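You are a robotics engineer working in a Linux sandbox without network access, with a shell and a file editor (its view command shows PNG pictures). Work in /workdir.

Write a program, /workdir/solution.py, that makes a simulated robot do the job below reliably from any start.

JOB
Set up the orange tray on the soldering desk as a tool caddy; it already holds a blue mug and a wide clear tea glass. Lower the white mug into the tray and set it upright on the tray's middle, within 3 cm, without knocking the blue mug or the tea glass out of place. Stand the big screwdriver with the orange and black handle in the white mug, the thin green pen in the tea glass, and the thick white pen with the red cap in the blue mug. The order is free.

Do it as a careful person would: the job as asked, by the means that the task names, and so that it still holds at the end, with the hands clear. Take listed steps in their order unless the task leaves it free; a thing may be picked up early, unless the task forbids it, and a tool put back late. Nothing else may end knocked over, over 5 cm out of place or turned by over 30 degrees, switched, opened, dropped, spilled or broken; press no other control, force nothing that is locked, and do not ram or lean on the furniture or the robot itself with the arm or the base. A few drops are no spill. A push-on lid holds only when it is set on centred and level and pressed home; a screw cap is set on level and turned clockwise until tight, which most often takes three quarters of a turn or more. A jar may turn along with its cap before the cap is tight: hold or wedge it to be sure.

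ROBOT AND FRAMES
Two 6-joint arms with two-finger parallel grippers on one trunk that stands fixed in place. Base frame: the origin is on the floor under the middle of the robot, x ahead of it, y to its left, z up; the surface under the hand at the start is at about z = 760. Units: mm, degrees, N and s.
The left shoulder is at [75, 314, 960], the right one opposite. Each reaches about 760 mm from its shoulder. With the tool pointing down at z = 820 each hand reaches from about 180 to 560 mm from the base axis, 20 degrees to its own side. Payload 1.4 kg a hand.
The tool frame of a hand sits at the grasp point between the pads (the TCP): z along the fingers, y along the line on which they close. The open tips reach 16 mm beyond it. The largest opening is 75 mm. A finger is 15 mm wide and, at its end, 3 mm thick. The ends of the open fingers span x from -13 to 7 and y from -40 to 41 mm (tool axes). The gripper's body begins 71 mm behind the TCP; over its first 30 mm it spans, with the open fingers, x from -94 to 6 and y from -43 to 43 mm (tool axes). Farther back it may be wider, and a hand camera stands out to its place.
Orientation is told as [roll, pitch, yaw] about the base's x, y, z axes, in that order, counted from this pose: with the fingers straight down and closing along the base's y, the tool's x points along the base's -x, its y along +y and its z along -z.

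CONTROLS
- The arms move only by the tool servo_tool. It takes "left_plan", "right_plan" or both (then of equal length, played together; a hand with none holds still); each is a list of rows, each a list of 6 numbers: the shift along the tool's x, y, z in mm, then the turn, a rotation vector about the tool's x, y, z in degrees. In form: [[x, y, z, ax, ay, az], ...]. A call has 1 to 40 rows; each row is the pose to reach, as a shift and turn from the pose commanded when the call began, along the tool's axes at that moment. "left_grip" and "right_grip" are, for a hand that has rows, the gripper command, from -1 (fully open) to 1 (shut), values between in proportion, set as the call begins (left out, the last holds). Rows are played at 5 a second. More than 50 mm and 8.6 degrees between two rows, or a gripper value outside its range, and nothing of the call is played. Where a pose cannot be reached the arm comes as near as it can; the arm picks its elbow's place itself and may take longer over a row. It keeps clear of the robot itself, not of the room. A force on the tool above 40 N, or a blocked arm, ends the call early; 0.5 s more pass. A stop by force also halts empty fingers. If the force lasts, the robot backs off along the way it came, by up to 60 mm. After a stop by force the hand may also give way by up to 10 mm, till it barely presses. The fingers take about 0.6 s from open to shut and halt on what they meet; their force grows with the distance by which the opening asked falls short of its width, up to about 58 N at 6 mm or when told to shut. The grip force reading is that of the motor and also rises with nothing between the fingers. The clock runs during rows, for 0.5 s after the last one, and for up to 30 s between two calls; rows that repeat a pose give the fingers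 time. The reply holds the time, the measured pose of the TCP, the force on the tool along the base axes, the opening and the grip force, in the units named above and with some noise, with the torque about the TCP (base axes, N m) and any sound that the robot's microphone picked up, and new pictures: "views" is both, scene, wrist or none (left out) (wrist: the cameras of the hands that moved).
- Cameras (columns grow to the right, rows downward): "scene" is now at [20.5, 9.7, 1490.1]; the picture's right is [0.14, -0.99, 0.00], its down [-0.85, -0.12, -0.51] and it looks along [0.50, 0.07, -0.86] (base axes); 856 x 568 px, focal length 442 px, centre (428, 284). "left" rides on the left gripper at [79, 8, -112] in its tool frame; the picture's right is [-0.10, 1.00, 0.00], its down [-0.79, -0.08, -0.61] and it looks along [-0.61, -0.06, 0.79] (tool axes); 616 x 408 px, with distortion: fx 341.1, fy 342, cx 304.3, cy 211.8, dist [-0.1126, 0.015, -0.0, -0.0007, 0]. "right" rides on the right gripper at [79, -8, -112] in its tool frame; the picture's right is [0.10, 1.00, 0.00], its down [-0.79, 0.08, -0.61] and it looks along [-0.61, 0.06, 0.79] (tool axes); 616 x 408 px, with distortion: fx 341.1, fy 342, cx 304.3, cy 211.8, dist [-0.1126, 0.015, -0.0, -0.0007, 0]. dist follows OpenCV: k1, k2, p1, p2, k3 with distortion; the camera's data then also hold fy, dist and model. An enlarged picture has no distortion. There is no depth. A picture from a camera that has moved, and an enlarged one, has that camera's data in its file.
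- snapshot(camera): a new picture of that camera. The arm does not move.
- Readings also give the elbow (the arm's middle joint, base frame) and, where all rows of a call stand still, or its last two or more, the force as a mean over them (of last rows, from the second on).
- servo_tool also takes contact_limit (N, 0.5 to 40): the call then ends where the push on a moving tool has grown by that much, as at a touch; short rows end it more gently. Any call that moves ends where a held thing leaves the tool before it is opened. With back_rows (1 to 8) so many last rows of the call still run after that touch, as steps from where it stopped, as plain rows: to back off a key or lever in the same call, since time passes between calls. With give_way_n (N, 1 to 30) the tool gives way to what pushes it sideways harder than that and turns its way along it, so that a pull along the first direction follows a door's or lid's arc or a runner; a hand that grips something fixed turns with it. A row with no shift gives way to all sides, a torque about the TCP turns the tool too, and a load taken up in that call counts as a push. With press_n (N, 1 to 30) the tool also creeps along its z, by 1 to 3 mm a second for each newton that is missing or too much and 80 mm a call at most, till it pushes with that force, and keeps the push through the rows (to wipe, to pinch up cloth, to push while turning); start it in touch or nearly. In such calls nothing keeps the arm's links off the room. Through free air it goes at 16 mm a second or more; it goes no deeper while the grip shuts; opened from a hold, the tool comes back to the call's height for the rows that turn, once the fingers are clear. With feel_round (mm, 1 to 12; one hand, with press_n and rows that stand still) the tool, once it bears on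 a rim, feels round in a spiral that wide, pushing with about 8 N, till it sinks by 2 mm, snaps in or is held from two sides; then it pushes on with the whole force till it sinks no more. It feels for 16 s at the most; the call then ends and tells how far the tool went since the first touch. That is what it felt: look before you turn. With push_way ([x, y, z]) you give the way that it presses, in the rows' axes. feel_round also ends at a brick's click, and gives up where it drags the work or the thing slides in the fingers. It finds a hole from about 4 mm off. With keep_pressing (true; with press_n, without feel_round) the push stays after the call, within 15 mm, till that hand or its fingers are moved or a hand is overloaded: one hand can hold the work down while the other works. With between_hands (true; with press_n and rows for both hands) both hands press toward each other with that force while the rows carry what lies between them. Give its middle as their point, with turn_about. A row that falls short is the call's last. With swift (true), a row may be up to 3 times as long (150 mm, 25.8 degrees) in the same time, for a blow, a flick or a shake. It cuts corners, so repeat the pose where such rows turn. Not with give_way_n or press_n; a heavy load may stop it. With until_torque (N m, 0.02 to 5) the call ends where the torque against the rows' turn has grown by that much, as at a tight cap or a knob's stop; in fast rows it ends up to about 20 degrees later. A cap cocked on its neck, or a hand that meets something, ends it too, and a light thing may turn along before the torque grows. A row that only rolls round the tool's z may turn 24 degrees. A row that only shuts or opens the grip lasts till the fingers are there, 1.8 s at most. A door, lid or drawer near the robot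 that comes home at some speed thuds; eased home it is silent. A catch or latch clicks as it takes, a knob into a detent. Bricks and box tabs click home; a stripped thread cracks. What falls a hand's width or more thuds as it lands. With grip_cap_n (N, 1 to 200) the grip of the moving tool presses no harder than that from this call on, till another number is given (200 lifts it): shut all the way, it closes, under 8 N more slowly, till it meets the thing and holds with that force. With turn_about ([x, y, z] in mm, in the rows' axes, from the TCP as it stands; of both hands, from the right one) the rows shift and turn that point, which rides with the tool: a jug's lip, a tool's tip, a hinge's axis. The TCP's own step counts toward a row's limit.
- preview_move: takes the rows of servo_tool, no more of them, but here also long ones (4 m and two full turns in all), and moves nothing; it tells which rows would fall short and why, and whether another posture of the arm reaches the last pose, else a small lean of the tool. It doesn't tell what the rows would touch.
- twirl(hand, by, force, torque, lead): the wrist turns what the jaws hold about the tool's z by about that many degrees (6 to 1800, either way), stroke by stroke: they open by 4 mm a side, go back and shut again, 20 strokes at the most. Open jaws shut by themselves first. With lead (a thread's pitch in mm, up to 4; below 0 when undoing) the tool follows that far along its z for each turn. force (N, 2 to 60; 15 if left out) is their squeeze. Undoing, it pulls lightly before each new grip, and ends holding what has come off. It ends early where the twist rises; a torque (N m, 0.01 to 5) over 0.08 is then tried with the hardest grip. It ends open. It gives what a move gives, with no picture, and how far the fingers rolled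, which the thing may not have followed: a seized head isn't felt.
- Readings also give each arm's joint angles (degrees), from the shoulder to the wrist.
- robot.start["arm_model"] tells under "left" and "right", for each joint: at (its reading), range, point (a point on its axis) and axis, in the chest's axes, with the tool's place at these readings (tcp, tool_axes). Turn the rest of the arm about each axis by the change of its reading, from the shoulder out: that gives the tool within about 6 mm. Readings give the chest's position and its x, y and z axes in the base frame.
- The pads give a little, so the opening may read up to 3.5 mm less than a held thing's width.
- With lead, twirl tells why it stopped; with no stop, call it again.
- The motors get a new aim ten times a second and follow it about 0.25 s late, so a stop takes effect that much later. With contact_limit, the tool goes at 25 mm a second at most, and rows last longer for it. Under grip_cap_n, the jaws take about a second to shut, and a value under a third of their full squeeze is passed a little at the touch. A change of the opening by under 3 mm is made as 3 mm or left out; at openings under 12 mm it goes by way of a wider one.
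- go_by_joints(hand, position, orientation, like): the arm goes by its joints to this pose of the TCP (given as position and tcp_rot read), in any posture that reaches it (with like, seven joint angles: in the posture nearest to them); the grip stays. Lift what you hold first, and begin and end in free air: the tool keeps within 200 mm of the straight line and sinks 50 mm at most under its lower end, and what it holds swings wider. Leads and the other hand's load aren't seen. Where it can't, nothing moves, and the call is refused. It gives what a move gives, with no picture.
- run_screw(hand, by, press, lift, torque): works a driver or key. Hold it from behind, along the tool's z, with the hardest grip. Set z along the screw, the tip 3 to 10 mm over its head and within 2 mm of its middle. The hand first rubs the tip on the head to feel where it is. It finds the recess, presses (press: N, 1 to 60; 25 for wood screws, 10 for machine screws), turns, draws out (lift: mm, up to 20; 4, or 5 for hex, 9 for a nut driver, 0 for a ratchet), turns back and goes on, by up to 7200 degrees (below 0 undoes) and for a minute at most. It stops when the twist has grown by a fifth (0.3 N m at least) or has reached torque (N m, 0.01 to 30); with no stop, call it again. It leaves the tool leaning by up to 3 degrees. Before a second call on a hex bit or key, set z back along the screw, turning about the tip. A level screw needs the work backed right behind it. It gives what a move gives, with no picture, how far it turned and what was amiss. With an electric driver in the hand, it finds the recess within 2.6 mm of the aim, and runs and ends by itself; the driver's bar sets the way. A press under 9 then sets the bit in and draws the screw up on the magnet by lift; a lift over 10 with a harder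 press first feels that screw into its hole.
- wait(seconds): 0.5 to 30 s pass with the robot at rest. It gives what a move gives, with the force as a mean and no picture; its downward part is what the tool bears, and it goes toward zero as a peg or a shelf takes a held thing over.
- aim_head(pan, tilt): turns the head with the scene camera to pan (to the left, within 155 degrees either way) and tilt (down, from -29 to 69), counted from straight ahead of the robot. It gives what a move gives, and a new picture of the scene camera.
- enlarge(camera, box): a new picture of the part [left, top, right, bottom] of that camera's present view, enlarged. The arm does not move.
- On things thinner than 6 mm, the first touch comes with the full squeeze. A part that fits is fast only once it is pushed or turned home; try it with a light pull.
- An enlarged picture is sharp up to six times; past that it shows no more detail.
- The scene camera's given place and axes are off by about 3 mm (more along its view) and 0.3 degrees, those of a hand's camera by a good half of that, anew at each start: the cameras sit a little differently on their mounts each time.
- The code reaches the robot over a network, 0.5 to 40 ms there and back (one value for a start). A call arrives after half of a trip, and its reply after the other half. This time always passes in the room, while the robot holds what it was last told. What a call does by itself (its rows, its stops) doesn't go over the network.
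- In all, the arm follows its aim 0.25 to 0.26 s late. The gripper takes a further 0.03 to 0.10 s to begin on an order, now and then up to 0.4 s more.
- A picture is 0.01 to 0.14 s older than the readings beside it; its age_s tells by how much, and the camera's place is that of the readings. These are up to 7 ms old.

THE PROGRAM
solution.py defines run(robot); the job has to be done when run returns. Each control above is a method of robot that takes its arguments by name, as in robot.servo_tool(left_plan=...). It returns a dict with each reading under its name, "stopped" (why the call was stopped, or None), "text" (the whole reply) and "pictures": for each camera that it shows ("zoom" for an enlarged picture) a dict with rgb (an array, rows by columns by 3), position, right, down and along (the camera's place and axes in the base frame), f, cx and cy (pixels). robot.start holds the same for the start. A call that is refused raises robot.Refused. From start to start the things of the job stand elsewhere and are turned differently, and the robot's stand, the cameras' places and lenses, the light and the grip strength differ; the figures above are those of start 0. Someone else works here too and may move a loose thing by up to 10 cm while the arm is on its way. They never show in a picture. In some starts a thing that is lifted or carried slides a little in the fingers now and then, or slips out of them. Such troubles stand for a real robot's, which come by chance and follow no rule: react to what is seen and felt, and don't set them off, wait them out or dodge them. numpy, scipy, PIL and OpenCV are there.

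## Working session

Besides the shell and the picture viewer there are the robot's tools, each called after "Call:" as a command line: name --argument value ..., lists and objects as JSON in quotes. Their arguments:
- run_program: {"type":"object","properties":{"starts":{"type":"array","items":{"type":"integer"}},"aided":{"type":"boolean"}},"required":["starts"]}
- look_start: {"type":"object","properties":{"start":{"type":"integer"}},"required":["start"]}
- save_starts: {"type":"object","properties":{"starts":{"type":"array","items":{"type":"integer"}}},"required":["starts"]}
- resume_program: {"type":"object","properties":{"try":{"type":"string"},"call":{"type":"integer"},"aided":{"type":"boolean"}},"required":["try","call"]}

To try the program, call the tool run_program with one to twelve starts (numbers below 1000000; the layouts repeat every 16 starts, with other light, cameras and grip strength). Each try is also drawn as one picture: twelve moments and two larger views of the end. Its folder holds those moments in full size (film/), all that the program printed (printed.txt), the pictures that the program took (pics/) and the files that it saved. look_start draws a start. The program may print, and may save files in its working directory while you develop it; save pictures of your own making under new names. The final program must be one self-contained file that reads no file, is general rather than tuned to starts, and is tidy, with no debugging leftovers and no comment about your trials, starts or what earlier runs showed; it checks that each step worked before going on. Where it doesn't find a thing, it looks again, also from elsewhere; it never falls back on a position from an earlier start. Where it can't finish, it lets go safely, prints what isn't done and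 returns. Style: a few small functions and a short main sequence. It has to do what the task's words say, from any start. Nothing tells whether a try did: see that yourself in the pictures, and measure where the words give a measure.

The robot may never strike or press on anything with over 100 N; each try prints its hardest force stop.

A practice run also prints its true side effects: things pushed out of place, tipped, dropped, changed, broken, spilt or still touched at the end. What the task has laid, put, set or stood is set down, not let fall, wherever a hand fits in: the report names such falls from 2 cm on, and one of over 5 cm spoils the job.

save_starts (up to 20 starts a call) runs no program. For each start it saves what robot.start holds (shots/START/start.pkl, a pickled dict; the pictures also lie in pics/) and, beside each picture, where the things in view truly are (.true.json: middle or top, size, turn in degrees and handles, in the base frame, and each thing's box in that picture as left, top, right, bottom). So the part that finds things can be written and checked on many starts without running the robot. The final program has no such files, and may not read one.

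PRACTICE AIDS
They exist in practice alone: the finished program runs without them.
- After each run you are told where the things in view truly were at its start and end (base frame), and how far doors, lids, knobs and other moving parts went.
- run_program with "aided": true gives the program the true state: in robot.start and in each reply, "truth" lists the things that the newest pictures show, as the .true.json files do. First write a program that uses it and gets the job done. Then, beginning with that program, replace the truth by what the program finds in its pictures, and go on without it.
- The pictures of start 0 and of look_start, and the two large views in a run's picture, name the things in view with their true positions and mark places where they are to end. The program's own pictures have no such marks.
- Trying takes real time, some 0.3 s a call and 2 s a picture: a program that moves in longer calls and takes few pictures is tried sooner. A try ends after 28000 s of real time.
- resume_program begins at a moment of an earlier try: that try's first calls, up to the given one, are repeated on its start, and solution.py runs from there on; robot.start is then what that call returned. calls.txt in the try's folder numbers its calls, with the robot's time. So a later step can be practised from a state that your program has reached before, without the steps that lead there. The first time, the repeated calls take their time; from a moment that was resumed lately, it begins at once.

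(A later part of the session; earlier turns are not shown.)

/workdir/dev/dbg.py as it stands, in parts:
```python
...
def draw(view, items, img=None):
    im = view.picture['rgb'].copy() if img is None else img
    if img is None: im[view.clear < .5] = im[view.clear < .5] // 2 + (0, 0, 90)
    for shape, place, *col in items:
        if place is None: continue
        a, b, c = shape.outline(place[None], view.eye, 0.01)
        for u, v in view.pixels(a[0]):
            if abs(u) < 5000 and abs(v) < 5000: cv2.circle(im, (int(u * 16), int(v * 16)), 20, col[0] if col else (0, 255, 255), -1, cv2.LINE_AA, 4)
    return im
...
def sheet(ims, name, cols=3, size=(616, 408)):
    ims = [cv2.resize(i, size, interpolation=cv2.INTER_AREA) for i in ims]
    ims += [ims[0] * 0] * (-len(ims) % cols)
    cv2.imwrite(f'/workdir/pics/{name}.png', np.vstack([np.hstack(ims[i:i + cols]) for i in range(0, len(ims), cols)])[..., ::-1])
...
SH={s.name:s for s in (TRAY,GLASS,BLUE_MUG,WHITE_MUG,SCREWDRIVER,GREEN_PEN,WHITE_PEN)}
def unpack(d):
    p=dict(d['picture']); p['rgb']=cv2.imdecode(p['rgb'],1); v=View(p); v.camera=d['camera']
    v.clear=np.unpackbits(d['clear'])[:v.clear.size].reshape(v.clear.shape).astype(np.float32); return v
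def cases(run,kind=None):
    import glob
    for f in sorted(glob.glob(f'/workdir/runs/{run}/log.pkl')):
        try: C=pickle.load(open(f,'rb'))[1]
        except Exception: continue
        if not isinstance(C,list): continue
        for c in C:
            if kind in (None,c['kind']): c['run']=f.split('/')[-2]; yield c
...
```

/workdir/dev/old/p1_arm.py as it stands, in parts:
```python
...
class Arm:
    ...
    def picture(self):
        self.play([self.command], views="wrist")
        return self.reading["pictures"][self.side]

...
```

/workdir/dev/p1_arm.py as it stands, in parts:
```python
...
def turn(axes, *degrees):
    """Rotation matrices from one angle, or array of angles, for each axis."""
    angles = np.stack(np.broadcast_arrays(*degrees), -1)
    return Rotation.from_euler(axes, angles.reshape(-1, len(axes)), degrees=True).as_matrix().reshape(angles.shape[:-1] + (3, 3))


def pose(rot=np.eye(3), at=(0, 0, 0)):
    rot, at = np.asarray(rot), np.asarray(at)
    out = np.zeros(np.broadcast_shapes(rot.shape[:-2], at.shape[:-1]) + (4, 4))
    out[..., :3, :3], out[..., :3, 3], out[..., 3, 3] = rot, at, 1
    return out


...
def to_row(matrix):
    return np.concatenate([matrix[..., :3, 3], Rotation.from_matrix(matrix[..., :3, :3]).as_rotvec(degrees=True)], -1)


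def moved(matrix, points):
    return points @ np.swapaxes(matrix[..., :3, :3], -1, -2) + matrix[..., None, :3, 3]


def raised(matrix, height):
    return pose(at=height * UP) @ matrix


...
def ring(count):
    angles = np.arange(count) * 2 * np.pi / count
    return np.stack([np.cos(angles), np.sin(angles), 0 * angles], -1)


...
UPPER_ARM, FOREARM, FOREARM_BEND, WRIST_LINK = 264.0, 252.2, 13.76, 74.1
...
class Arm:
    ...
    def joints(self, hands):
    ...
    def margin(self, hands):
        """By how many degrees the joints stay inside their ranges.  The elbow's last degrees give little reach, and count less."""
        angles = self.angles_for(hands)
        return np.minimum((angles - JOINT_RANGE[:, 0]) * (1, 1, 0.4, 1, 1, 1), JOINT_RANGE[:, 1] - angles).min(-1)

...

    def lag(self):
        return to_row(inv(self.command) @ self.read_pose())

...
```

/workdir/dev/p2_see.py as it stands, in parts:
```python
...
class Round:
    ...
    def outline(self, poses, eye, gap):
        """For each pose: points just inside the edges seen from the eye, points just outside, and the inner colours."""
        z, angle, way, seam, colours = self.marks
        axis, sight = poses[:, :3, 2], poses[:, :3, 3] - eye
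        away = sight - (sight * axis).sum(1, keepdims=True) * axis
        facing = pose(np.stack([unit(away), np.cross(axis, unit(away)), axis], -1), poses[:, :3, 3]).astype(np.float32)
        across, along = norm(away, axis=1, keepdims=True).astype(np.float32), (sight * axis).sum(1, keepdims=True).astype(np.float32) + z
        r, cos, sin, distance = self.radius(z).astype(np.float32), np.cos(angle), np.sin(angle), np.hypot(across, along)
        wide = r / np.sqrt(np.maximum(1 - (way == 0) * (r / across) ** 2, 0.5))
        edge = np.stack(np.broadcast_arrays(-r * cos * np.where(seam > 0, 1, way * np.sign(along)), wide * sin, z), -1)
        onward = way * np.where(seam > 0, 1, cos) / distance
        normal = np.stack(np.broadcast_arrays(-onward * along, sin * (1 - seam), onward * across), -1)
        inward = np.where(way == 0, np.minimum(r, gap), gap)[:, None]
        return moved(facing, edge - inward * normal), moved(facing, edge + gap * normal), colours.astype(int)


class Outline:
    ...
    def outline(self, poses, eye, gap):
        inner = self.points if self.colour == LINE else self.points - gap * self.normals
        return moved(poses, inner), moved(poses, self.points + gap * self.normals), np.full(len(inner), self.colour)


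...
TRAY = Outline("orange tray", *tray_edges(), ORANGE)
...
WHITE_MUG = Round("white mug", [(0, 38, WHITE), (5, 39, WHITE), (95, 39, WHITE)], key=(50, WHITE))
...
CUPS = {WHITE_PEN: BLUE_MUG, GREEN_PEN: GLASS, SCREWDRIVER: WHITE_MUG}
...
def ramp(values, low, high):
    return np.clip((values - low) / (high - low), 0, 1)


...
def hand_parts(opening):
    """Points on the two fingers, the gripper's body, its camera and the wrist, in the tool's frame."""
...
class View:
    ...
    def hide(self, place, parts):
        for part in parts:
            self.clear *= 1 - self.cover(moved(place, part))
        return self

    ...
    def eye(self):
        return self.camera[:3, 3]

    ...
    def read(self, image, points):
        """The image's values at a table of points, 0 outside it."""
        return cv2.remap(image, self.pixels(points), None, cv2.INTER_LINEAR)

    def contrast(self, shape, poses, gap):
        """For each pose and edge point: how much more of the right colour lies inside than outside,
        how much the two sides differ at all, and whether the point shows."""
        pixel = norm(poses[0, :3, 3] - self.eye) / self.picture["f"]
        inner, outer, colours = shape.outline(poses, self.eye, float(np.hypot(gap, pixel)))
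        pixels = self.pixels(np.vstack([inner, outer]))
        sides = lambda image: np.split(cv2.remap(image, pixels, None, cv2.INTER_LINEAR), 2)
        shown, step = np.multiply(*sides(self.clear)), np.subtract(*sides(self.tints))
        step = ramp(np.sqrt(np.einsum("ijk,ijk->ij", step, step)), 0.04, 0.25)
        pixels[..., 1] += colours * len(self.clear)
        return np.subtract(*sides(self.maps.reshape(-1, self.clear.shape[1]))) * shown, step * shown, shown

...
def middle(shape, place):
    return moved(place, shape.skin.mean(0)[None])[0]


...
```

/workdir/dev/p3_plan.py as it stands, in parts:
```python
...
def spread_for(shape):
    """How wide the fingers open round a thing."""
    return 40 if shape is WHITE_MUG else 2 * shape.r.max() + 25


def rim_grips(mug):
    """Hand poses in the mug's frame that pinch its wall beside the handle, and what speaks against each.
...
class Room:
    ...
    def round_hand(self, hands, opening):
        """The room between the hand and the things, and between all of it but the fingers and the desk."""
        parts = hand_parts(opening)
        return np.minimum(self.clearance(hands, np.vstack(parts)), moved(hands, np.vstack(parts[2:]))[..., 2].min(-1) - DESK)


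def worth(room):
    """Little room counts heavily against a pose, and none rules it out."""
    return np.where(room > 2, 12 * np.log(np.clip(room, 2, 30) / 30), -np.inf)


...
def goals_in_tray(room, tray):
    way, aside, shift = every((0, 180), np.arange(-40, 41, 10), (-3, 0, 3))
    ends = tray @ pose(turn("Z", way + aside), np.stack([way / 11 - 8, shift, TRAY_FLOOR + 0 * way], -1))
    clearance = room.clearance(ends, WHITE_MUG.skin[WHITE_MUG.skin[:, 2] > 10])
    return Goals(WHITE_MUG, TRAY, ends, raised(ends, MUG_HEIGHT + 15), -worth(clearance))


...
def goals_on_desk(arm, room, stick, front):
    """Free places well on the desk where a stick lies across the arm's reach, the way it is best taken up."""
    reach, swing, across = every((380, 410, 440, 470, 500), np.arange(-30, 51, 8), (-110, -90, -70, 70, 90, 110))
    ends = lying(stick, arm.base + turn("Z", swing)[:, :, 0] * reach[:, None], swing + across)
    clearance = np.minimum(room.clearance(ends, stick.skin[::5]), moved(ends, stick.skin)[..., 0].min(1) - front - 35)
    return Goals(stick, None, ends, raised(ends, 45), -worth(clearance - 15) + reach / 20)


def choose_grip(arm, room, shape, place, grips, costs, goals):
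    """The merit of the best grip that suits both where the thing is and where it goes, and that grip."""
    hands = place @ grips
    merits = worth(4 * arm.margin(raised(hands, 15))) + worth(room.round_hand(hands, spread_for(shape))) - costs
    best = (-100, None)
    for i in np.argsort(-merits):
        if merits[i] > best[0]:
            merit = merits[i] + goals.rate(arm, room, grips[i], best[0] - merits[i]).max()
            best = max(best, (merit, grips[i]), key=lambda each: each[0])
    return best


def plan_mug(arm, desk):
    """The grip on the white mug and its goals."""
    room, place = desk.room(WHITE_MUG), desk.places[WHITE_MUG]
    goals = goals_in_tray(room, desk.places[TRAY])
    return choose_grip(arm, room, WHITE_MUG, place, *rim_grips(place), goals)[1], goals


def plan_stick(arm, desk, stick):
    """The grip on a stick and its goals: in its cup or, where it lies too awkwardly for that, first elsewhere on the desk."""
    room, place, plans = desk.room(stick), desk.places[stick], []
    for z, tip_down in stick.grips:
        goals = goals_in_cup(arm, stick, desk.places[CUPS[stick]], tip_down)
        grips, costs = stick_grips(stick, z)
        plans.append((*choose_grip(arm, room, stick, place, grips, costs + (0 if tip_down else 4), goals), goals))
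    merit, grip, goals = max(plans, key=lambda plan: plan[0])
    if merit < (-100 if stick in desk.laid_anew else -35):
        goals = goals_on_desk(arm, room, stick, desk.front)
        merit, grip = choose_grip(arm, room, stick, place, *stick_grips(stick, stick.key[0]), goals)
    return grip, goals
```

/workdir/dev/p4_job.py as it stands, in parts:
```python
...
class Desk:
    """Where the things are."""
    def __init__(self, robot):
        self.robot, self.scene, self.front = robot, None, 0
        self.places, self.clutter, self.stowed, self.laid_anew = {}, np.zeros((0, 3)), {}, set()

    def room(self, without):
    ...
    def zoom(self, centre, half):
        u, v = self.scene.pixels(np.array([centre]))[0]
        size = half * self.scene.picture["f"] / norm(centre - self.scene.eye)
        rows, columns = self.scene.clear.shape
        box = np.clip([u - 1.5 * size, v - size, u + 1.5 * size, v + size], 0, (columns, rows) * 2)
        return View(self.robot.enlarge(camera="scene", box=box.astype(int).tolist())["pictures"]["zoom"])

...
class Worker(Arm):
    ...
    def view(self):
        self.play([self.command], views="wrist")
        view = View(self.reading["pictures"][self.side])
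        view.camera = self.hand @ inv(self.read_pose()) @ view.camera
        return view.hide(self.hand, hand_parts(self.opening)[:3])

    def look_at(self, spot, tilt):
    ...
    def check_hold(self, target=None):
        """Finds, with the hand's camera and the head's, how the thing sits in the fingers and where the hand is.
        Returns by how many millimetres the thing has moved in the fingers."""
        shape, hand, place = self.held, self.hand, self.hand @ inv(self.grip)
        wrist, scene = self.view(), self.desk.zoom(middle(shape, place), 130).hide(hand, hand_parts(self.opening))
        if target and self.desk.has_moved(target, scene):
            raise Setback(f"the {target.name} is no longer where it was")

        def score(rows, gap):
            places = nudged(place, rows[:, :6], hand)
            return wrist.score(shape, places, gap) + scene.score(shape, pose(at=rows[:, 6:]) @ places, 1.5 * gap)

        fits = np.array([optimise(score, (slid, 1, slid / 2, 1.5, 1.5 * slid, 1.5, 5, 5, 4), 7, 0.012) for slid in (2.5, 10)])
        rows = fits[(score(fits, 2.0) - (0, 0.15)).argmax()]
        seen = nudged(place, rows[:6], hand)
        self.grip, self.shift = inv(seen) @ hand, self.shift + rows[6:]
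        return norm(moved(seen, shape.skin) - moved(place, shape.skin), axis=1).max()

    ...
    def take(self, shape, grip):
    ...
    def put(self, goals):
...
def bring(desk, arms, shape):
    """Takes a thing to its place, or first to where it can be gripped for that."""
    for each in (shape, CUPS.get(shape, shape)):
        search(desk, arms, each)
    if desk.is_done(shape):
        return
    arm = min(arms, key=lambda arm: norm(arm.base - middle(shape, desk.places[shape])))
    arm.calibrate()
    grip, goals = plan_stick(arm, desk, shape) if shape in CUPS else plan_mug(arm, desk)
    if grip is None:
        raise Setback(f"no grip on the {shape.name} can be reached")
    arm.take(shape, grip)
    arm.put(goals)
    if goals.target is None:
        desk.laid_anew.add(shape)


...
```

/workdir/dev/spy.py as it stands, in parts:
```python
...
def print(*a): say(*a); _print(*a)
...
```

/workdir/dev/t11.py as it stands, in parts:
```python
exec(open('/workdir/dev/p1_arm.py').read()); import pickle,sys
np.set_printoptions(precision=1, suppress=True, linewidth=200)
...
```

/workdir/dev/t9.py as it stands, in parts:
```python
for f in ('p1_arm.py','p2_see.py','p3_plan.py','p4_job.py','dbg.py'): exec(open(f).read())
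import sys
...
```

```bash
cd /workdir; cut -c1-200 runs/018_start12/trace.txt | grep -v "sight" | sed -E 's/survey.*(gpen[^|]*).*/survey \1/' | sed -n 14,75p; echo; cut -c1-200 runs/018_start11/trace.txt | grep -v "sight" | sed -E 's/survey.*(wmug[^|]*\|wpen[^|]*).*/survey \1/' | sed -n 1,34p
```

```text
[55 t124] hold white pen 3 in hand [-0.7 -1.2  0.   0.7 -0.5 -0.7] shift [ 9.7 -5.2  2.9] 0.63/0.4 0.85/0.8 w 13.7 err [-6. -0.  0.]
[58 t132] hold white pen 5 in hand [-0.5  0.7 -0.8 -0.2  2.2 -0.1] shift [ 0.8 -7.7 -2. ] 0.02/0.4 0.88/0.5 w 13.7 err [-1.  3.  1.]
[63 t147] lower -> 2 off [2.6 3.3] rot [-0.7 -3.5 -1. ] z 1003 [952, 898, 882, 881] F [1.8, 0.8, 3.9, 4.0]
[63 t147] LET GO joints [ 46.  53.  78. -21.   5.   6.] [508. 194. 882.] tilt 70
[72 t165] survey gpen [569,-102,765] 171 m0.86
[72 t165] TAKE green pen right joints [ 27.  48.  85.  21. -17.  32.] grip [ 12.   0. 122.] [-87.   0. -50.]
[80 t190] lower -> -1 off [0.7 0.3] rot [-0.7 -0.5  0.1] z 824 [791, 777, 777] F [2.1, 4.8, 6.1]
[82 t193] shut -> 10.9
[85 t196] hold green pen 65 in hand [ 2.2  0.4  0.5 -0.5 30.6 -0.3] shift [ 9.9 -4.6  0.6] 0.23/0.8 0.82/0.3 w 10.9 err [13. -2. 24.]
[85 t196] Setback: the green pen has slid in the fingers
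[90 t212] lower -> 11 off [0.1 0.9] rot [-0.9 -0.7  0.8] z 856 [802, 788, 788] F [1.7, 5.7, 6.2]
[90 t212] LET GO joints [ 33.  43. 114. -30. -37.  25.] [525. -95. 790.] tilt 61
[98 t227] survey gpen [585,-110,765] 173 m0.85
[98 t227] TAKE green pen right joints [ 25.  50.  82.  22. -15.  28.] grip [ 12.   0. 122.] [-87.   0. -50.]
[107 t253] lower -> -2 off [0.5 0.7] rot [-0.5 -0.7  0.1] z 823 [792, 776, 776] F [2.2, 5.4, 5.6]
[109 t256] shut -> 10.5
[112 t259] hold green pen 64 in hand [ 1.8  0.8 -1.   0.  30.7  0.2] shift [10.3 -5.5 -0. ] 0.23/0.7 0.73/0.3 w 10.5 err [14. -2. 23.]
[112 t259] Setback: the green pen has slid in the fingers
[117 t275] lower -> 12 off [-0.   0.4] rot [-0.7 -0.7  0.7] z 852 [799, 788, 787] F [1.9, 6.1, 7.3]
[117 t275] LET GO joints [ 30.  44. 113. -33. -32.  21.] [ 542. -106.  790.] tilt 61
[125 t291] survey gpen [609,-91,765] 171 m0.83
[125 t291] TAKE green pen right joints [ 24.  60.  62.  36. -10.  32.] grip [ 13.  -1. 121.] [-91.   6. -41.]
[133 t315] lower -> -2 off [-0.1  0.4] rot [-0.5 -0.4 -0.3] z 823 [794, 778, 778] F [2.6, 3.5, 5.7]
[135 t318] shut -> 10.3
[138 t321] hold green pen 5 in hand [-2.1 -1.  -0.1  0.6 -1.7 -0.1] shift [  8.5 -11.2   1.6] 0.56/0.3 0.06/0.0 w 10.3 err [-1.  5. -1.]
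[142 t332] hold green pen 72 in hand [-4.8  1.3  0.7  0.4 36.3  1.2] shift [ 1.2 -1.4  0.7] 0.79/0.4 0.11/0.7 w 10.2 err [-26.   8. -23.]
[142 t332] Setback: the green pen does not go down into its place
[146 t352] lower -> 9 off [-1.1 -0.2] rot [-0.2 -0.1 -1.1] z 837 [786, 781] F [1.2, 6.7]
[146 t352] LET GO joints [ 31.  47. 105. -26. -30.  24.] [559. -84. 783.] tilt 59
[154 t368] survey gpen [617,-103,765] 171 m0.81
[154 t368] TAKE screwdriver right joints [-6. 64. 53. 52.  5. 20.] grip [  5.   1. 154.] [-98. -14.  10.]
[162 t391] lower -> -1 off [ 0.3 -0.2] rot [-0.5 -0.3  0.3] z 824 [792, 779, 779] F [2.1, 4.3, 5.2]
[164 t394] shut -> 31.5
[167 t397] hold screwdriver 3 in hand [-1.3 -0.8  0.6  0.3 -0.9  0.6] shift [ 4.9 -6.8 -0. ] 0.84/0.5 0.81/0.6 w 31.5 err [-6.  0.  8.]
[170 t404] hold screwdriver 9 in hand [ 0.4 -0.   0.4 -0.1 -3.1 -1.4] shift [ 2.3 -4.3  0.7] 0.75/0.5 0.75/0.3 w 31.3 err [-6. -1.  2.]
[175 t418] lower -> 5 off [1.4 2.1] rot [-0.5 -2.7 -0.5] z 1026 [961, 929, 911, 912] F [-0.2, -0.4, 1.2, 3.6]
[175 t418] LET GO joints [ 42.  43.  88. -21.  -6.   6.] [538. 118. 916.] tilt 70
[183 t434] survey gpen [617,-103,765] 171 m0.80
[183 t434] TAKE green pen right joints [ 24.  58.  67.  29. -16.  30.] grip [ 12.   0. 122.] [-87.   0. -50.]
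[191 t458] lower -> -1 off [0.5 0.5] rot [-1.  -1.1  0.2] z 826 [791, 777, 776] F [1.4, 4.3, 6.4]
[193 t462] shut -> 8.2
[196 t465] hold green pen 63 in hand [ 1.4  0.4  0.3 -0.  30.1  0.1] shift [ 7.6 -7.2 -0.4] 0.49/0.4 0.74/0.3 w 8.2 err [14. -3. 25.]
[196 t465] Setback: the green pen has slid in the fingers
[201 t481] lower -> 11 off [0.4 0.2] rot [-0.5 -1.3  1.1] z 858 [805, 788, 788] F [1.4, 5.3, 6.7]
[201 t481] LET GO joints [ 30.  48. 102. -26. -33.  22.] [574. -97. 790.] tilt 61
[209 t496] survey gpen [638,-
[209 t496] TAKE green pen right joints [ 22.  68.  46.  44. -10.  32.] grip [ 13.  -1. 121.] [-91.   6. -41.]
[217 t521] lower -> -2 off [0.3 0.6] rot [-0.4 -0.8  0. ] z 827 [792, 778, 778] F [1.9, 3.5, 5.1]
[219 t524] shut -> 10.3
[222 t527] hold green pen 79 in hand [ 3.2 -0.2  1.1 -0.2 37.8 -0.7] shift [  5.9 -10.2   1.5] 0.29/0.9 0.00/0.0 w 8.7 err [20. -6. 27.]
[222 t527] Setback: the green pen has slid in the fingers
[227 t544] lower -> 11 off [-0.6  0.3] rot [-0.5 -0.7  1. ] z 860 [805, 790, 790] F [1.1, 6.2, 5.8]
[227 t544] LET GO joints [ 29.  51.  98. -25. -33.  26.] [595. -93. 793.] tilt 63
[235 t560] survey gpen [650,-
[235 t560] TAKE green pen right joints [ 23.  68.  47.  41. -18.  35.] grip [ 12.   0. 122.] [-87.   0. -50.]
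[243 t586] lower -> -1 off [-0.6 -0.1] rot [-0.4 -0.3  0.1] z 823 [790, 777, 777] F [1.7, 3.7, 5.4]
[245 t589] shut -> 10.9
[248 t592] hold green pen 66 in hand [ 2.6 -0.4  0.5 -0.3 30.6 -0.7] shift [ 4.5 -7.7  0.4] 0.22/0.7 -0.03/0.2 w 10.9 err [13. -6. 25.]
[248 t592] Setback: the green pen has slid in the fingers
[253 t608] lower -> 8 off [-0.4  1.9] rot [-1.1  0.   0. ] z 852 [796, 786, 786] F [0.5, 5.8, 6.6]
[253 t608] LET GO joints [ 29.  54.  89. -15. -38.  27.] [ 606. -100.  787.] tilt 61
[261 t624] survey gpen [662,-

[8 t13] survey wmug [478,359,810] 0 m0.52|wpen [467,-289,768] 97 m0.76
[10 t25] calibrate left [ 0.3 -0.3 -0.   1.9  0.9  0.2] err [-5.5  7.9  0.7] ['0.37', '0.53', '0.55']
[10 t25] TAKE white mug left joints [  5.  20. 128.  -7.  -6.   8.] grip [ -4. -36.  57.] [ 64.  -6. -77.]
[20 t42] settle None 3 [5.2 1.5 3.5]
[21 t44] shut -> 12.8
[22 t48] STOPPED stopped in row 15 (left hand): the held thing left the tool; the commanded pose is now the measured one
[22 t48] Setback: stopped in row 15 (left hand): the held thing left the tool; the commanded pose is now the measured one
[28 t55] survey wmug [457,328,810] 0 m0.50|wpen [467,-289,768] 97 m0.77
[28 t55] TAKE white mug left joints [ -0.  16. 133. -10.  -3.   4.] grip [ -4. -36.  57.] [ 64.  -6. -77.]
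[37 t76] shut -> 12.8
[40 t80] hold white mug 11 in hand [ 4.2 -2.6  1.2  2.4  2.8 -1.8] shift [-3.1 -2.5 -0.7] 0.37/0.6 0.59/0.4 w 12.6 err [ 2.  0. -2.]
[43 t86] hold white mug 13 in hand [-2.7 -0.2 -0.3 -0.9 -6.7  1.2] shift [-2.3  0.5 -2.1] 0.21/0.7 0.83/0.5 w 9.4 err [ 4.  1. -4.]
[48 t100] lower -> 8 off [ 3.2 -1.4] rot [-0.5 -2.1  1. ] z 938 [886, 841, 833, 833] F [-0.7, -0.8, 1.0, 2.6]
[48 t100] LET GO joints [-27.  49.  74.  19.  -9.  16.] [560.  27. 830.] tilt 38
[56 t115] survey wmug [588,45,810] -48 m0.89|wpen [467,-289,768] 97 m0.77
[58 t127] calibrate right [ 0.   3.3 -4.9  4.2 -1.1  1.4] err [-1.6 -3.5 -6.3] ['0.40', '0.57', '0.58']
[58 t127] TAKE white pen right joints [ 22.  45.  95.  41. -18. -74.] grip [ 11.  -1. 116.] [-95.   7. -31.]
[67 t146] lower -> -7 off [0.1 0.2] rot [0.8 0.2 0.5] z 824 [794, 775, 774] F [2.3, 3.7, 5.5]
[69 t149] shut -> 14.8
[72 t152] hold white pen 30 in hand [  3.2   0.8   1.2  -0.5 -15.1   0.4] shift [-11.9  -1.    3.3] 0.79/0.6 0.54/0.7 w 15.1 err [ 9.  0. -9.]
[72 t152] Setback: the white pen has slid in the fingers
[77 t166] lower -> 4 off [ 0.1 -2.9] rot [2.  1.6 0.1] z 850 [797, 788, 784] F [2.2, 3.4, 4.9]
[77 t166] LET GO joints [ 27.  52.  89.  46. -35. -66.] [ 461. -238.  782.] tilt 35
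[85 t183] survey wmug [588,45,810] -48 m0.90|wpen [469,-295,768] 101 m0.76
[85 t183] TAKE white pen right joints [ 21.  43.  99.  38. -18. -79.] grip [ 11.  -1. 116.] [-95.   7. -31.]
[93 t210] lower -> -7 off [-0.3 -0.1] rot [ 0.3  0.7 -0.3] z 823 [793, 775, 775] F [1.5, 5.1, 5.1]
[95 t213] shut -> 16.3
[98 t216] hold white pen 4 in hand [ 1.2  1.   0.2 -0.8 -1.4  1. ] shift [-7.5 -1.2  5.3] 0.80/0.5 0.70/0.6 w 15.3 err [ 3. -2. -3.]
[101 t224] hold white pen 4 in hand [ 0.2 -0.4  0.   0.3  1.4 -0.6] shift [-1.8 -4.8 -2. ] 0.03/0.5 0.88/0.4 w 15.1 err [2. 1. 2.]
[106 t239] lower -> -3 off [2.8 2.9] rot [-0.4 -3.4  0.2] z 1018 [970, 918, 900, 900] F [2.8, 1.6, 3.2, 4.3]
[106 t239] LET GO joints [ 40.  59.  69. -20.  -3.   5.] [593. 143. 881.] tilt 73
[115 t257] survey wmug [588,45,810] -48 m0.90|wpen [595,153,817] 15 m0.56
[115 t257] TAKE green pen right joints [ -3.  52.  84.  37.  23. 106.] grip [12.  0. 26.] [-91.   0.  41.]
[124 t281] lower -> -6 off [0.9 0.7] rot [ 0.4  0.9 -0. ] z 827 [796, 781, 781] F [1.2, 5.1, 5.8]
```

```bash
cd /workdir; cat > dev/t19.py <<'E'
for f in ('p1_arm','p2_see','dbg'): exec(open(f'/workdir/dev/{f}.py').read())
import sys
ims=[]
for spec in sys.argv[1:]:
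    run,ns=spec.split(':')
    for c in cases(run,'hold'):
        if str(c['n']) not in ns.split(','): continue
        sh=SH[c['shape']]; V=[unpack(x) for x in c['views']]
        p0=c['hand0']@inv(c['grip0']); p1=c['hand']@inv(c['grip']); p1w=c['hand0']@inv(c['grip'])
        ims+=[draw(V[0],[(sh,p0,(255,0,255)),(sh,p1w)]),draw(V[1],[(sh,p0,(255,0,255)),(sh,p1)])]
sheet(ims,'a',cols=2,size=(770,510))
E
OPENBLAS_NUM_THREADS=1 python dev/t19.py 018_start12:85,142 018_start11:72
```

```text
(no output)
```

View /workdir/pics/a.png

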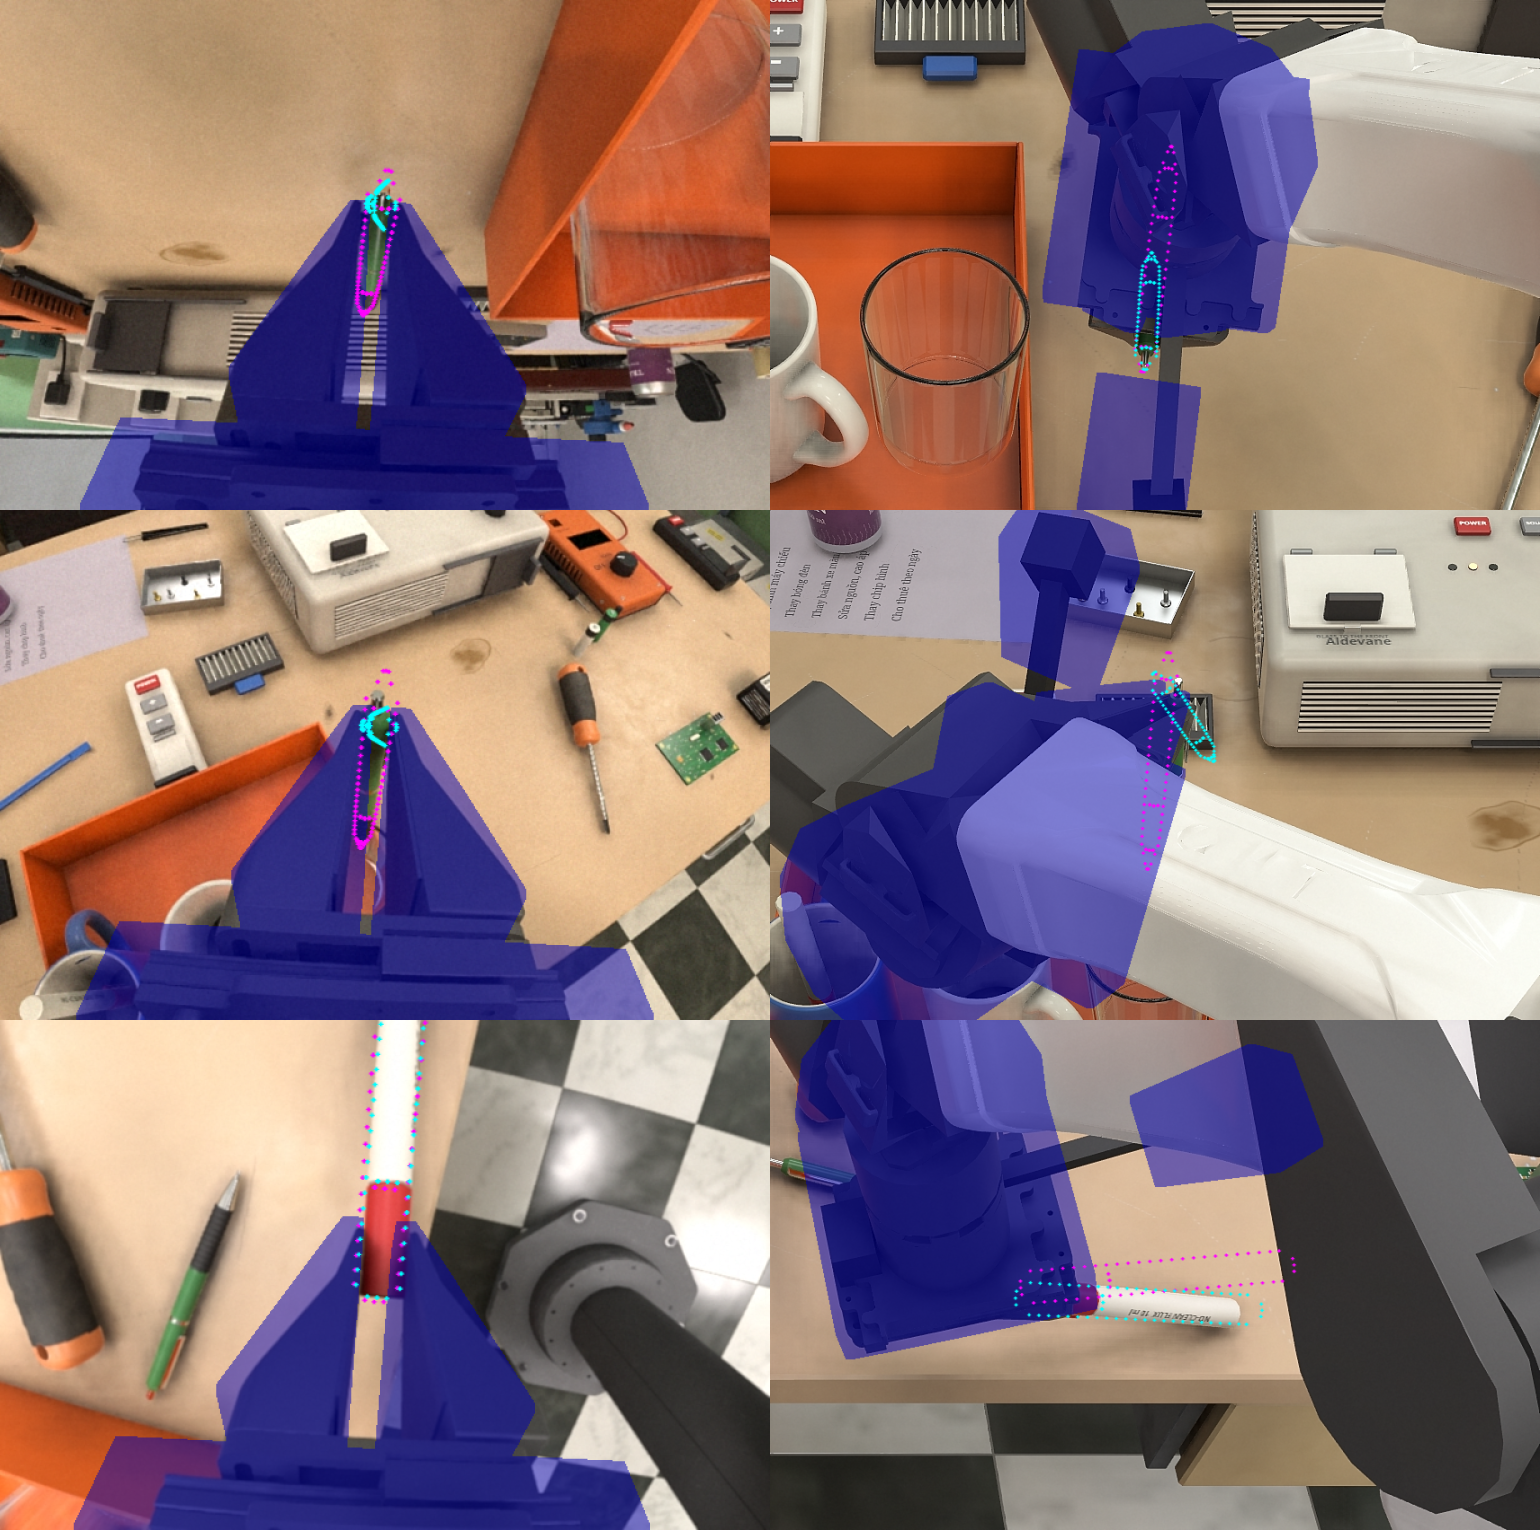

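```bash
cd /workdir/dev; python - <<'E'
def sub(f, a, b):
    s=open(f).read(); assert s.count(a)==1,(f,a,s.count(a)); open(f,'w').write(s.replace(a,b))
f='p1_arm.py'
sub(f,'''    def lag(self):
''','''    def limbs(self):
        """Points round the upper arm, round the forearm and round the wrist."""
        swing, shoulder, elbow, wrist, _, _ = self.joints(self.read_pose())
        links = turn("Y", np.cumsum([shoulder, elbow - FOREARM_BEND, wrist + FOREARM_BEND]))[:, :, 2] * np.c_[[UPPER_ARM, FOREARM, WRIST_LINK]]
        knots = self.base + np.cumsum([(20, 0, 0), *links], axis=0) @ turn("Z", swing).T
        return [np.vstack([ring(12) * 52 + knot for knot in pair]) for pair in zip(knots, knots[1:])]

    def lag(self):
''')
f='p2_see.py'
sub(f,'''        """For each pose: points just inside the edges seen from the eye, points just outside, and the inner colours."""
''','''        """For each pose: points just inside the edges seen from the eye, points just outside, the inner colours,
        and what each point is worth: nothing when the thing is seen end on."""
''')
sub(f,'''        return moved(facing, edge - inward * normal), moved(facing, edge + gap * normal), colours.astype(int)
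''','''        inner, outer = moved(facing, edge - inward * normal), moved(facing, edge + gap * normal)
        return inner, outer, colours.astype(int), ramp(across / distance, 0.1, 0.3)
''')
sub(f,'''np.full(len(inner), self.colour)
''','''np.full(len(inner), self.colour), 1
''')
sub(f,'''        inner, outer, colours = shape.outline(''','''        inner, outer, colours, weight = shape.outline(''')
sub(f,'''        shown, step = np.multiply(*sides(self.clear)), np''','''        shown, step = np.multiply(*sides(self.clear)) * weight, np''')
f='p4_job.py'
sub(f,'''        return view.hide(self.hand, hand_parts(self.opening)[:3])
''','''        return view.hide(self.hand, hand_parts(self.opening)[2 if self.held in CUPS else 0:3])
''')
sub(f,'''        wrist, scene = self.view(), self.desk.zoom(middle(shape, place), 130).hide(hand, hand_parts(self.opening))
''','''        wrist, scene = self.view(), self.desk.zoom(middle(shape, place), 130)
        scene.hide(hand, hand_parts(self.opening)).hide(pose(), self.limbs())
''')
sub(f,'''        self.places, self.clutter, self.stowed, self.laid_anew = {}, np.zeros((0, 3)), {}, set()
''','''        self.places, self.clutter, self.stowed = {}, np.zeros((0, 3)), {}
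        self.laid_anew, self.failed_grips = set(), []
''')
sub(f,'''    arm.take(shape, grip)
    arm.put(goals)
''','''    desk.failed_grips.append((shape, grip))
    arm.take(shape, grip)
    arm.put(goals)
    desk.failed_grips.pop()
''')
f='p3_plan.py'
sub(f,'''def choose_grip(arm, room, shape, place, grips, costs, goals):
    """The merit of the best grip that suits both where the thing is and where it goes, and that grip."""
    hands = place @ grips
    merits = worth(4 * arm.margin(raised(hands, 15))) + worth(room.round_hand(hands, spread_for(shape))) - costs
''','''def choose_grip(arm, desk, shape, grips, costs, goals):
    """The merit of the best grip that suits both where the thing is and where it goes, and that grip.
    Grips like those that have failed more than once are shunned."""
    room, hands = desk.room(shape), desk.places[shape] @ grips
    failures = sum(norm(to_row(inv(grip) @ grips), axis=1) < 35 for each, grip in desk.failed_grips if each is shape)
    costs = costs + 12 * np.maximum(failures - 1, 0)
    merits = worth(4 * arm.margin(raised(hands, 15))) + worth(room.round_hand(hands, spread_for(shape))) - costs
''')
sub(f,'''    room, place = desk.room(WHITE_MUG), desk.places[WHITE_MUG]
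    goals = goals_in_tray(room, desk.places[TRAY])
    return choose_grip(arm, room, WHITE_MUG, place, *rim_grips(place), goals)[1], goals
''','''    goals = goals_in_tray(desk.room(WHITE_MUG), desk.places[TRAY])
    return choose_grip(arm, desk, WHITE_MUG, *rim_grips(desk.places[WHITE_MUG]), goals)[1], goals
''')
sub(f,'''    room, place, plans = desk.room(stick), desk.places[stick], []
''','''    plans = []
''')
sub(f,'choose_grip(arm, room, stick, place, grips,','choose_grip(arm, desk, stick, grips,')
sub(f,'goals_on_desk(arm, room, stick, desk.front)','goals_on_desk(arm, desk.room(stick), stick, desk.front)')
sub(f,'choose_grip(arm, room, stick, place, *stick_grips','choose_grip(arm, desk, stick, *stick_grips')
sub('dbg.py','a, b, c = shape.outline','a, b, c, _ = shape.outline')
E
cat > t20.py <<'E'
# re-run check_hold offline on saved cases
for f in ('p1_arm','p2_see','p3_plan','p4_job','dbg'): exec(open(f'/workdir/dev/{f}.py').read())
import sys
NM={'screwdriver': 'cross screwdriver', 'green pen': 'pen', 'white pen': 'flux pen','white mug':'mug'}
def centre_of(s, p): return moved(p, np.array([(18, 0, 47.5) if s is WHITE_MUG else (0, 0, s.length / 2)]))[0]
st=pickle.load(open('/workdir/shots/0/start.pkl','rb'))
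class R: start=st
class W(Worker):
    hand=None; opening=None
    def read_pose(s): return getattr(s,'rp',np.eye(4))
    def view(s): return s.V[0].hide(s.hand, hand_parts(s.opening)[2 if s.held in CUPS else 0:3])
show=sys.argv[2:] ; ims=[]; E=[]
for c in cases(sys.argv[1],'hold'):
    if show and f"{c['run'][-2:].strip('t')}:{c['n']}" not in show: continue
    sh=SH[c['shape']]; D=Desk(R); w=W(R,c['side'],D); w.V=[unpack(x) for x in c['views']]
    for v in w.V: v.clear[:]=1
    w.V[0].camera=c['hand0']@inv(c['read'])@pose(np.array([w.V[0].picture[k] for k in ('right','down','along')]).T,w.V[0].picture['position'])
    w.hand,w.opening,w.rp,w.held,w.grip=c['hand0'],c['opening'],c['read'],sh,c['grip0']; D.zoom=lambda *a:w.V[1]
    r=w.check_hold(); p=pose(at=w.shift)@w.hand@inv(w.grip); old=c['hand']@inv(c['grip'])
    T=[np.array(t['centre']) for t in c['truth'] or [] if t['name']==NM[sh.name] and 'centre' in t]
    e,eo=[min([t-centre_of(sh,q) for t in T],key=norm) if T else np.zeros(3) for q in (p,old)]
    E.append((norm(e),norm(eo)))
    if show or r>12 or norm(e)>9 or norm(eo)>12: print(c['run'],c['n'],sh.name,f'{r:.0f}','in hand',to_row(inv(w.grip)@c['grip0']),'shift',w.shift,'err',e.round(),'old',eo.round(),flush=True)
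    if show: ims+=[draw(w.V[0],[(sh,w.hand@inv(c['grip0']),(255,0,255)),(sh,w.hand@inv(w.grip))]),draw(w.V[1],[(sh,w.hand@inv(c['grip0']),(255,0,255)),(sh,p)])]
print('mean/median err new, old',np.mean(E,0),np.median(E,0),len(E))
if show: sheet(ims,'a',cols=2,size=(770,510))
E
(OPENBLAS_NUM_THREADS=1 python t20.py '018*' > /tmp/a.txt 2>&1 & OPENBLAS_NUM_THREADS=1 python t20.py '01[67]*' > /tmp/b.txt 2>&1; wait); cat /tmp/a.txt /tmp/b.txt
```

```text
018_start10 38 white mug 1 in hand [-0.2 -0.3 -0.  -0.1  0.2  0.1] shift [-1.8  1.2 -2.4] err [ 9.  4. -3.] old [ 9.  4. -3.]
018_start10 70 white pen 3 in hand [-0.3 -0.  -0.1  0.1  1.5 -0.4] shift [-1.7 -3.2 -1.6] err [11.  2.  0.] old [12.  2.  1.]
018_start10 127 screwdriver 4 in hand [-0.6 -0.3 -0.4  0.2  0.7  1.5] shift [-1.4 -2.9  0.3] err [ 8. -0.  5.] old [ 9. -1.  4.]
018_start10 130 screwdriver 4 in hand [ 0.7 -0.1 -0.3 -0.1  1.5 -0.2] shift [ 0.3 -0.8 -0.4] err [ 9. -4. -0.] old [10. -4. -0.]
018_start11 43 white mug 13 in hand [-2.7 -0.1 -0.3 -0.9 -6.6  1.1] shift [-2.2  0.4 -2. ] err [ 4.  0. -4.] old [ 4.  1. -4.]
018_start11 72 white pen 27 in hand [  2.7   1.8   1.2  -0.5 -13.6  -0.4] shift [-5.1  3.2 -3.4] err [  9.  -0. -10.] old [ 9.  0. -9.]
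018_start11 161 screwdriver 5 in hand [-0.9 -0.2 -0.3 -0.2 -2.  -0.7] shift [ 2.2 -2.6  1.3] err [-8. -7. -4.] old [-7. -8. -3.]
018_start12 22 white mug 16 in hand [ 9.4  0.5 11.5 -1.2  0.5  0.6] shift [-2.8  2.3 -0.8] err [-7.  6.  4.] old [-7.  6.  4.]
018_start12 85 green pen 3 in hand [-1.1 -0.1  0.1 -0.5  1.3 -0.9] shift [ 0.3 -0.6  0.2] err [-3.  1. -0.] old [13. -2. 24.]
018_start12 112 green pen 1 in hand [ 0.1 -0.3  0.2  0.2 -0.3  0. ] shift [-0.4 -0.7 -0.3] err [-1.  1. -2.] old [14. -2. 23.]
018_start12 142 green pen 6 in hand [-4.8 -0.8 -0.1  0.1  3.4 -0.7] shift [-5.1 -8.2 -3.4] err [ 2.  1. -5.] old [-26.   8. -23.]
018_start12 167 screwdriver 3 in hand [-1.2 -1.3  0.6  0.4 -0.4  1.2] shift [-2.3 -1.  -1.4] err [-5.  0.  8.] old [-6.  0.  8.]
018_start12 196 green pen 3 in hand [-0.5 -0.5  0.1  0.7  1.1  0.8] shift [-0.9 -1.7 -0.5] err [-0.  1.  2.] old [14. -3. 25.]
018_start12 222 green pen 3 in hand [-0.6 -1.3  0.2  0.9 -0.1  0.5] shift [ 0.1 -0.3  0.1] err [-0.  2. -2.] old [20. -6. 27.]
018_start12 248 green pen 5 in hand [ 0.9 -1.4  0.3  1.4  0.5  1.2] shift [ 1.  -3.9  1.1] err [-1.  4. -1.] old [13. -6. 25.]
018_start9 99 green pen 2 in hand [-0.1  0.7  0.1 -0.6  0.2  0.2] shift [ 2.  -2.2  0.2] err [-5.  7.  2.] old [-5.  7.  2.]
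mean/median err new, old [ 6.7 11. ] [6.7 7.8] 38
016_start4 123 screwdriver 2 in hand [-0.8  0.3  1.2  0.1 -0.3 -0.2] shift [-1.6  0.6 -1.1] err [-0. 10.  4.] old [ 0. 10.  3.]
017_start8 22 white mug 3 in hand [ 1.6 -0.3  0.6  1.4 -0.2 -0.6] shift [-0.2  0.9 -2.4] err [ 1. 13. -2.] old [ 1. 13. -2.]
017_start8 25 white mug 5 in hand [ 0.4 -0.3  0.5 -0.6  2.7  0.3] shift [ 0.1 -3.2 -0.9] err [-8.  6. -4.] old [-8.  5. -4.]
017_start8 195 screwdriver 5 in hand [-0.9 -0.7 -0.1  0.9  0.5  1.5] shift [-5.7 -2.2 -4.3] err [ 1.  2. -9.] old [ -3.   3. -10.]
mean/median err new, old [5.3 5.4] [4.9 5.2] 65
```

```bash
cd /workdir/dev; OPENBLAS_NUM_THREADS=1 python t20.py '018*' 12:142 11:72 12:22
```

```text
018_start11 72 white pen 27 in hand [  2.7   1.8   1.2  -0.5 -13.6  -0.4] shift [-5.1  3.2 -3.4] err [  9.  -0. -10.] old [ 9.  0. -9.]
018_start12 22 white mug 16 in hand [ 9.4  0.5 11.5 -1.2  0.5  0.6] shift [-2.8  2.3 -0.8] err [-7.  6.  4.] old [-7.  6.  4.]
018_start12 142 green pen 6 in hand [-4.8 -0.8 -0.1  0.1  3.4 -0.7] shift [-5.1 -8.2 -3.4] err [ 2.  1. -5.] old [-26.   8. -23.]
mean/median err new, old [ 9.7 19.4] [10.  12.5] 3
```

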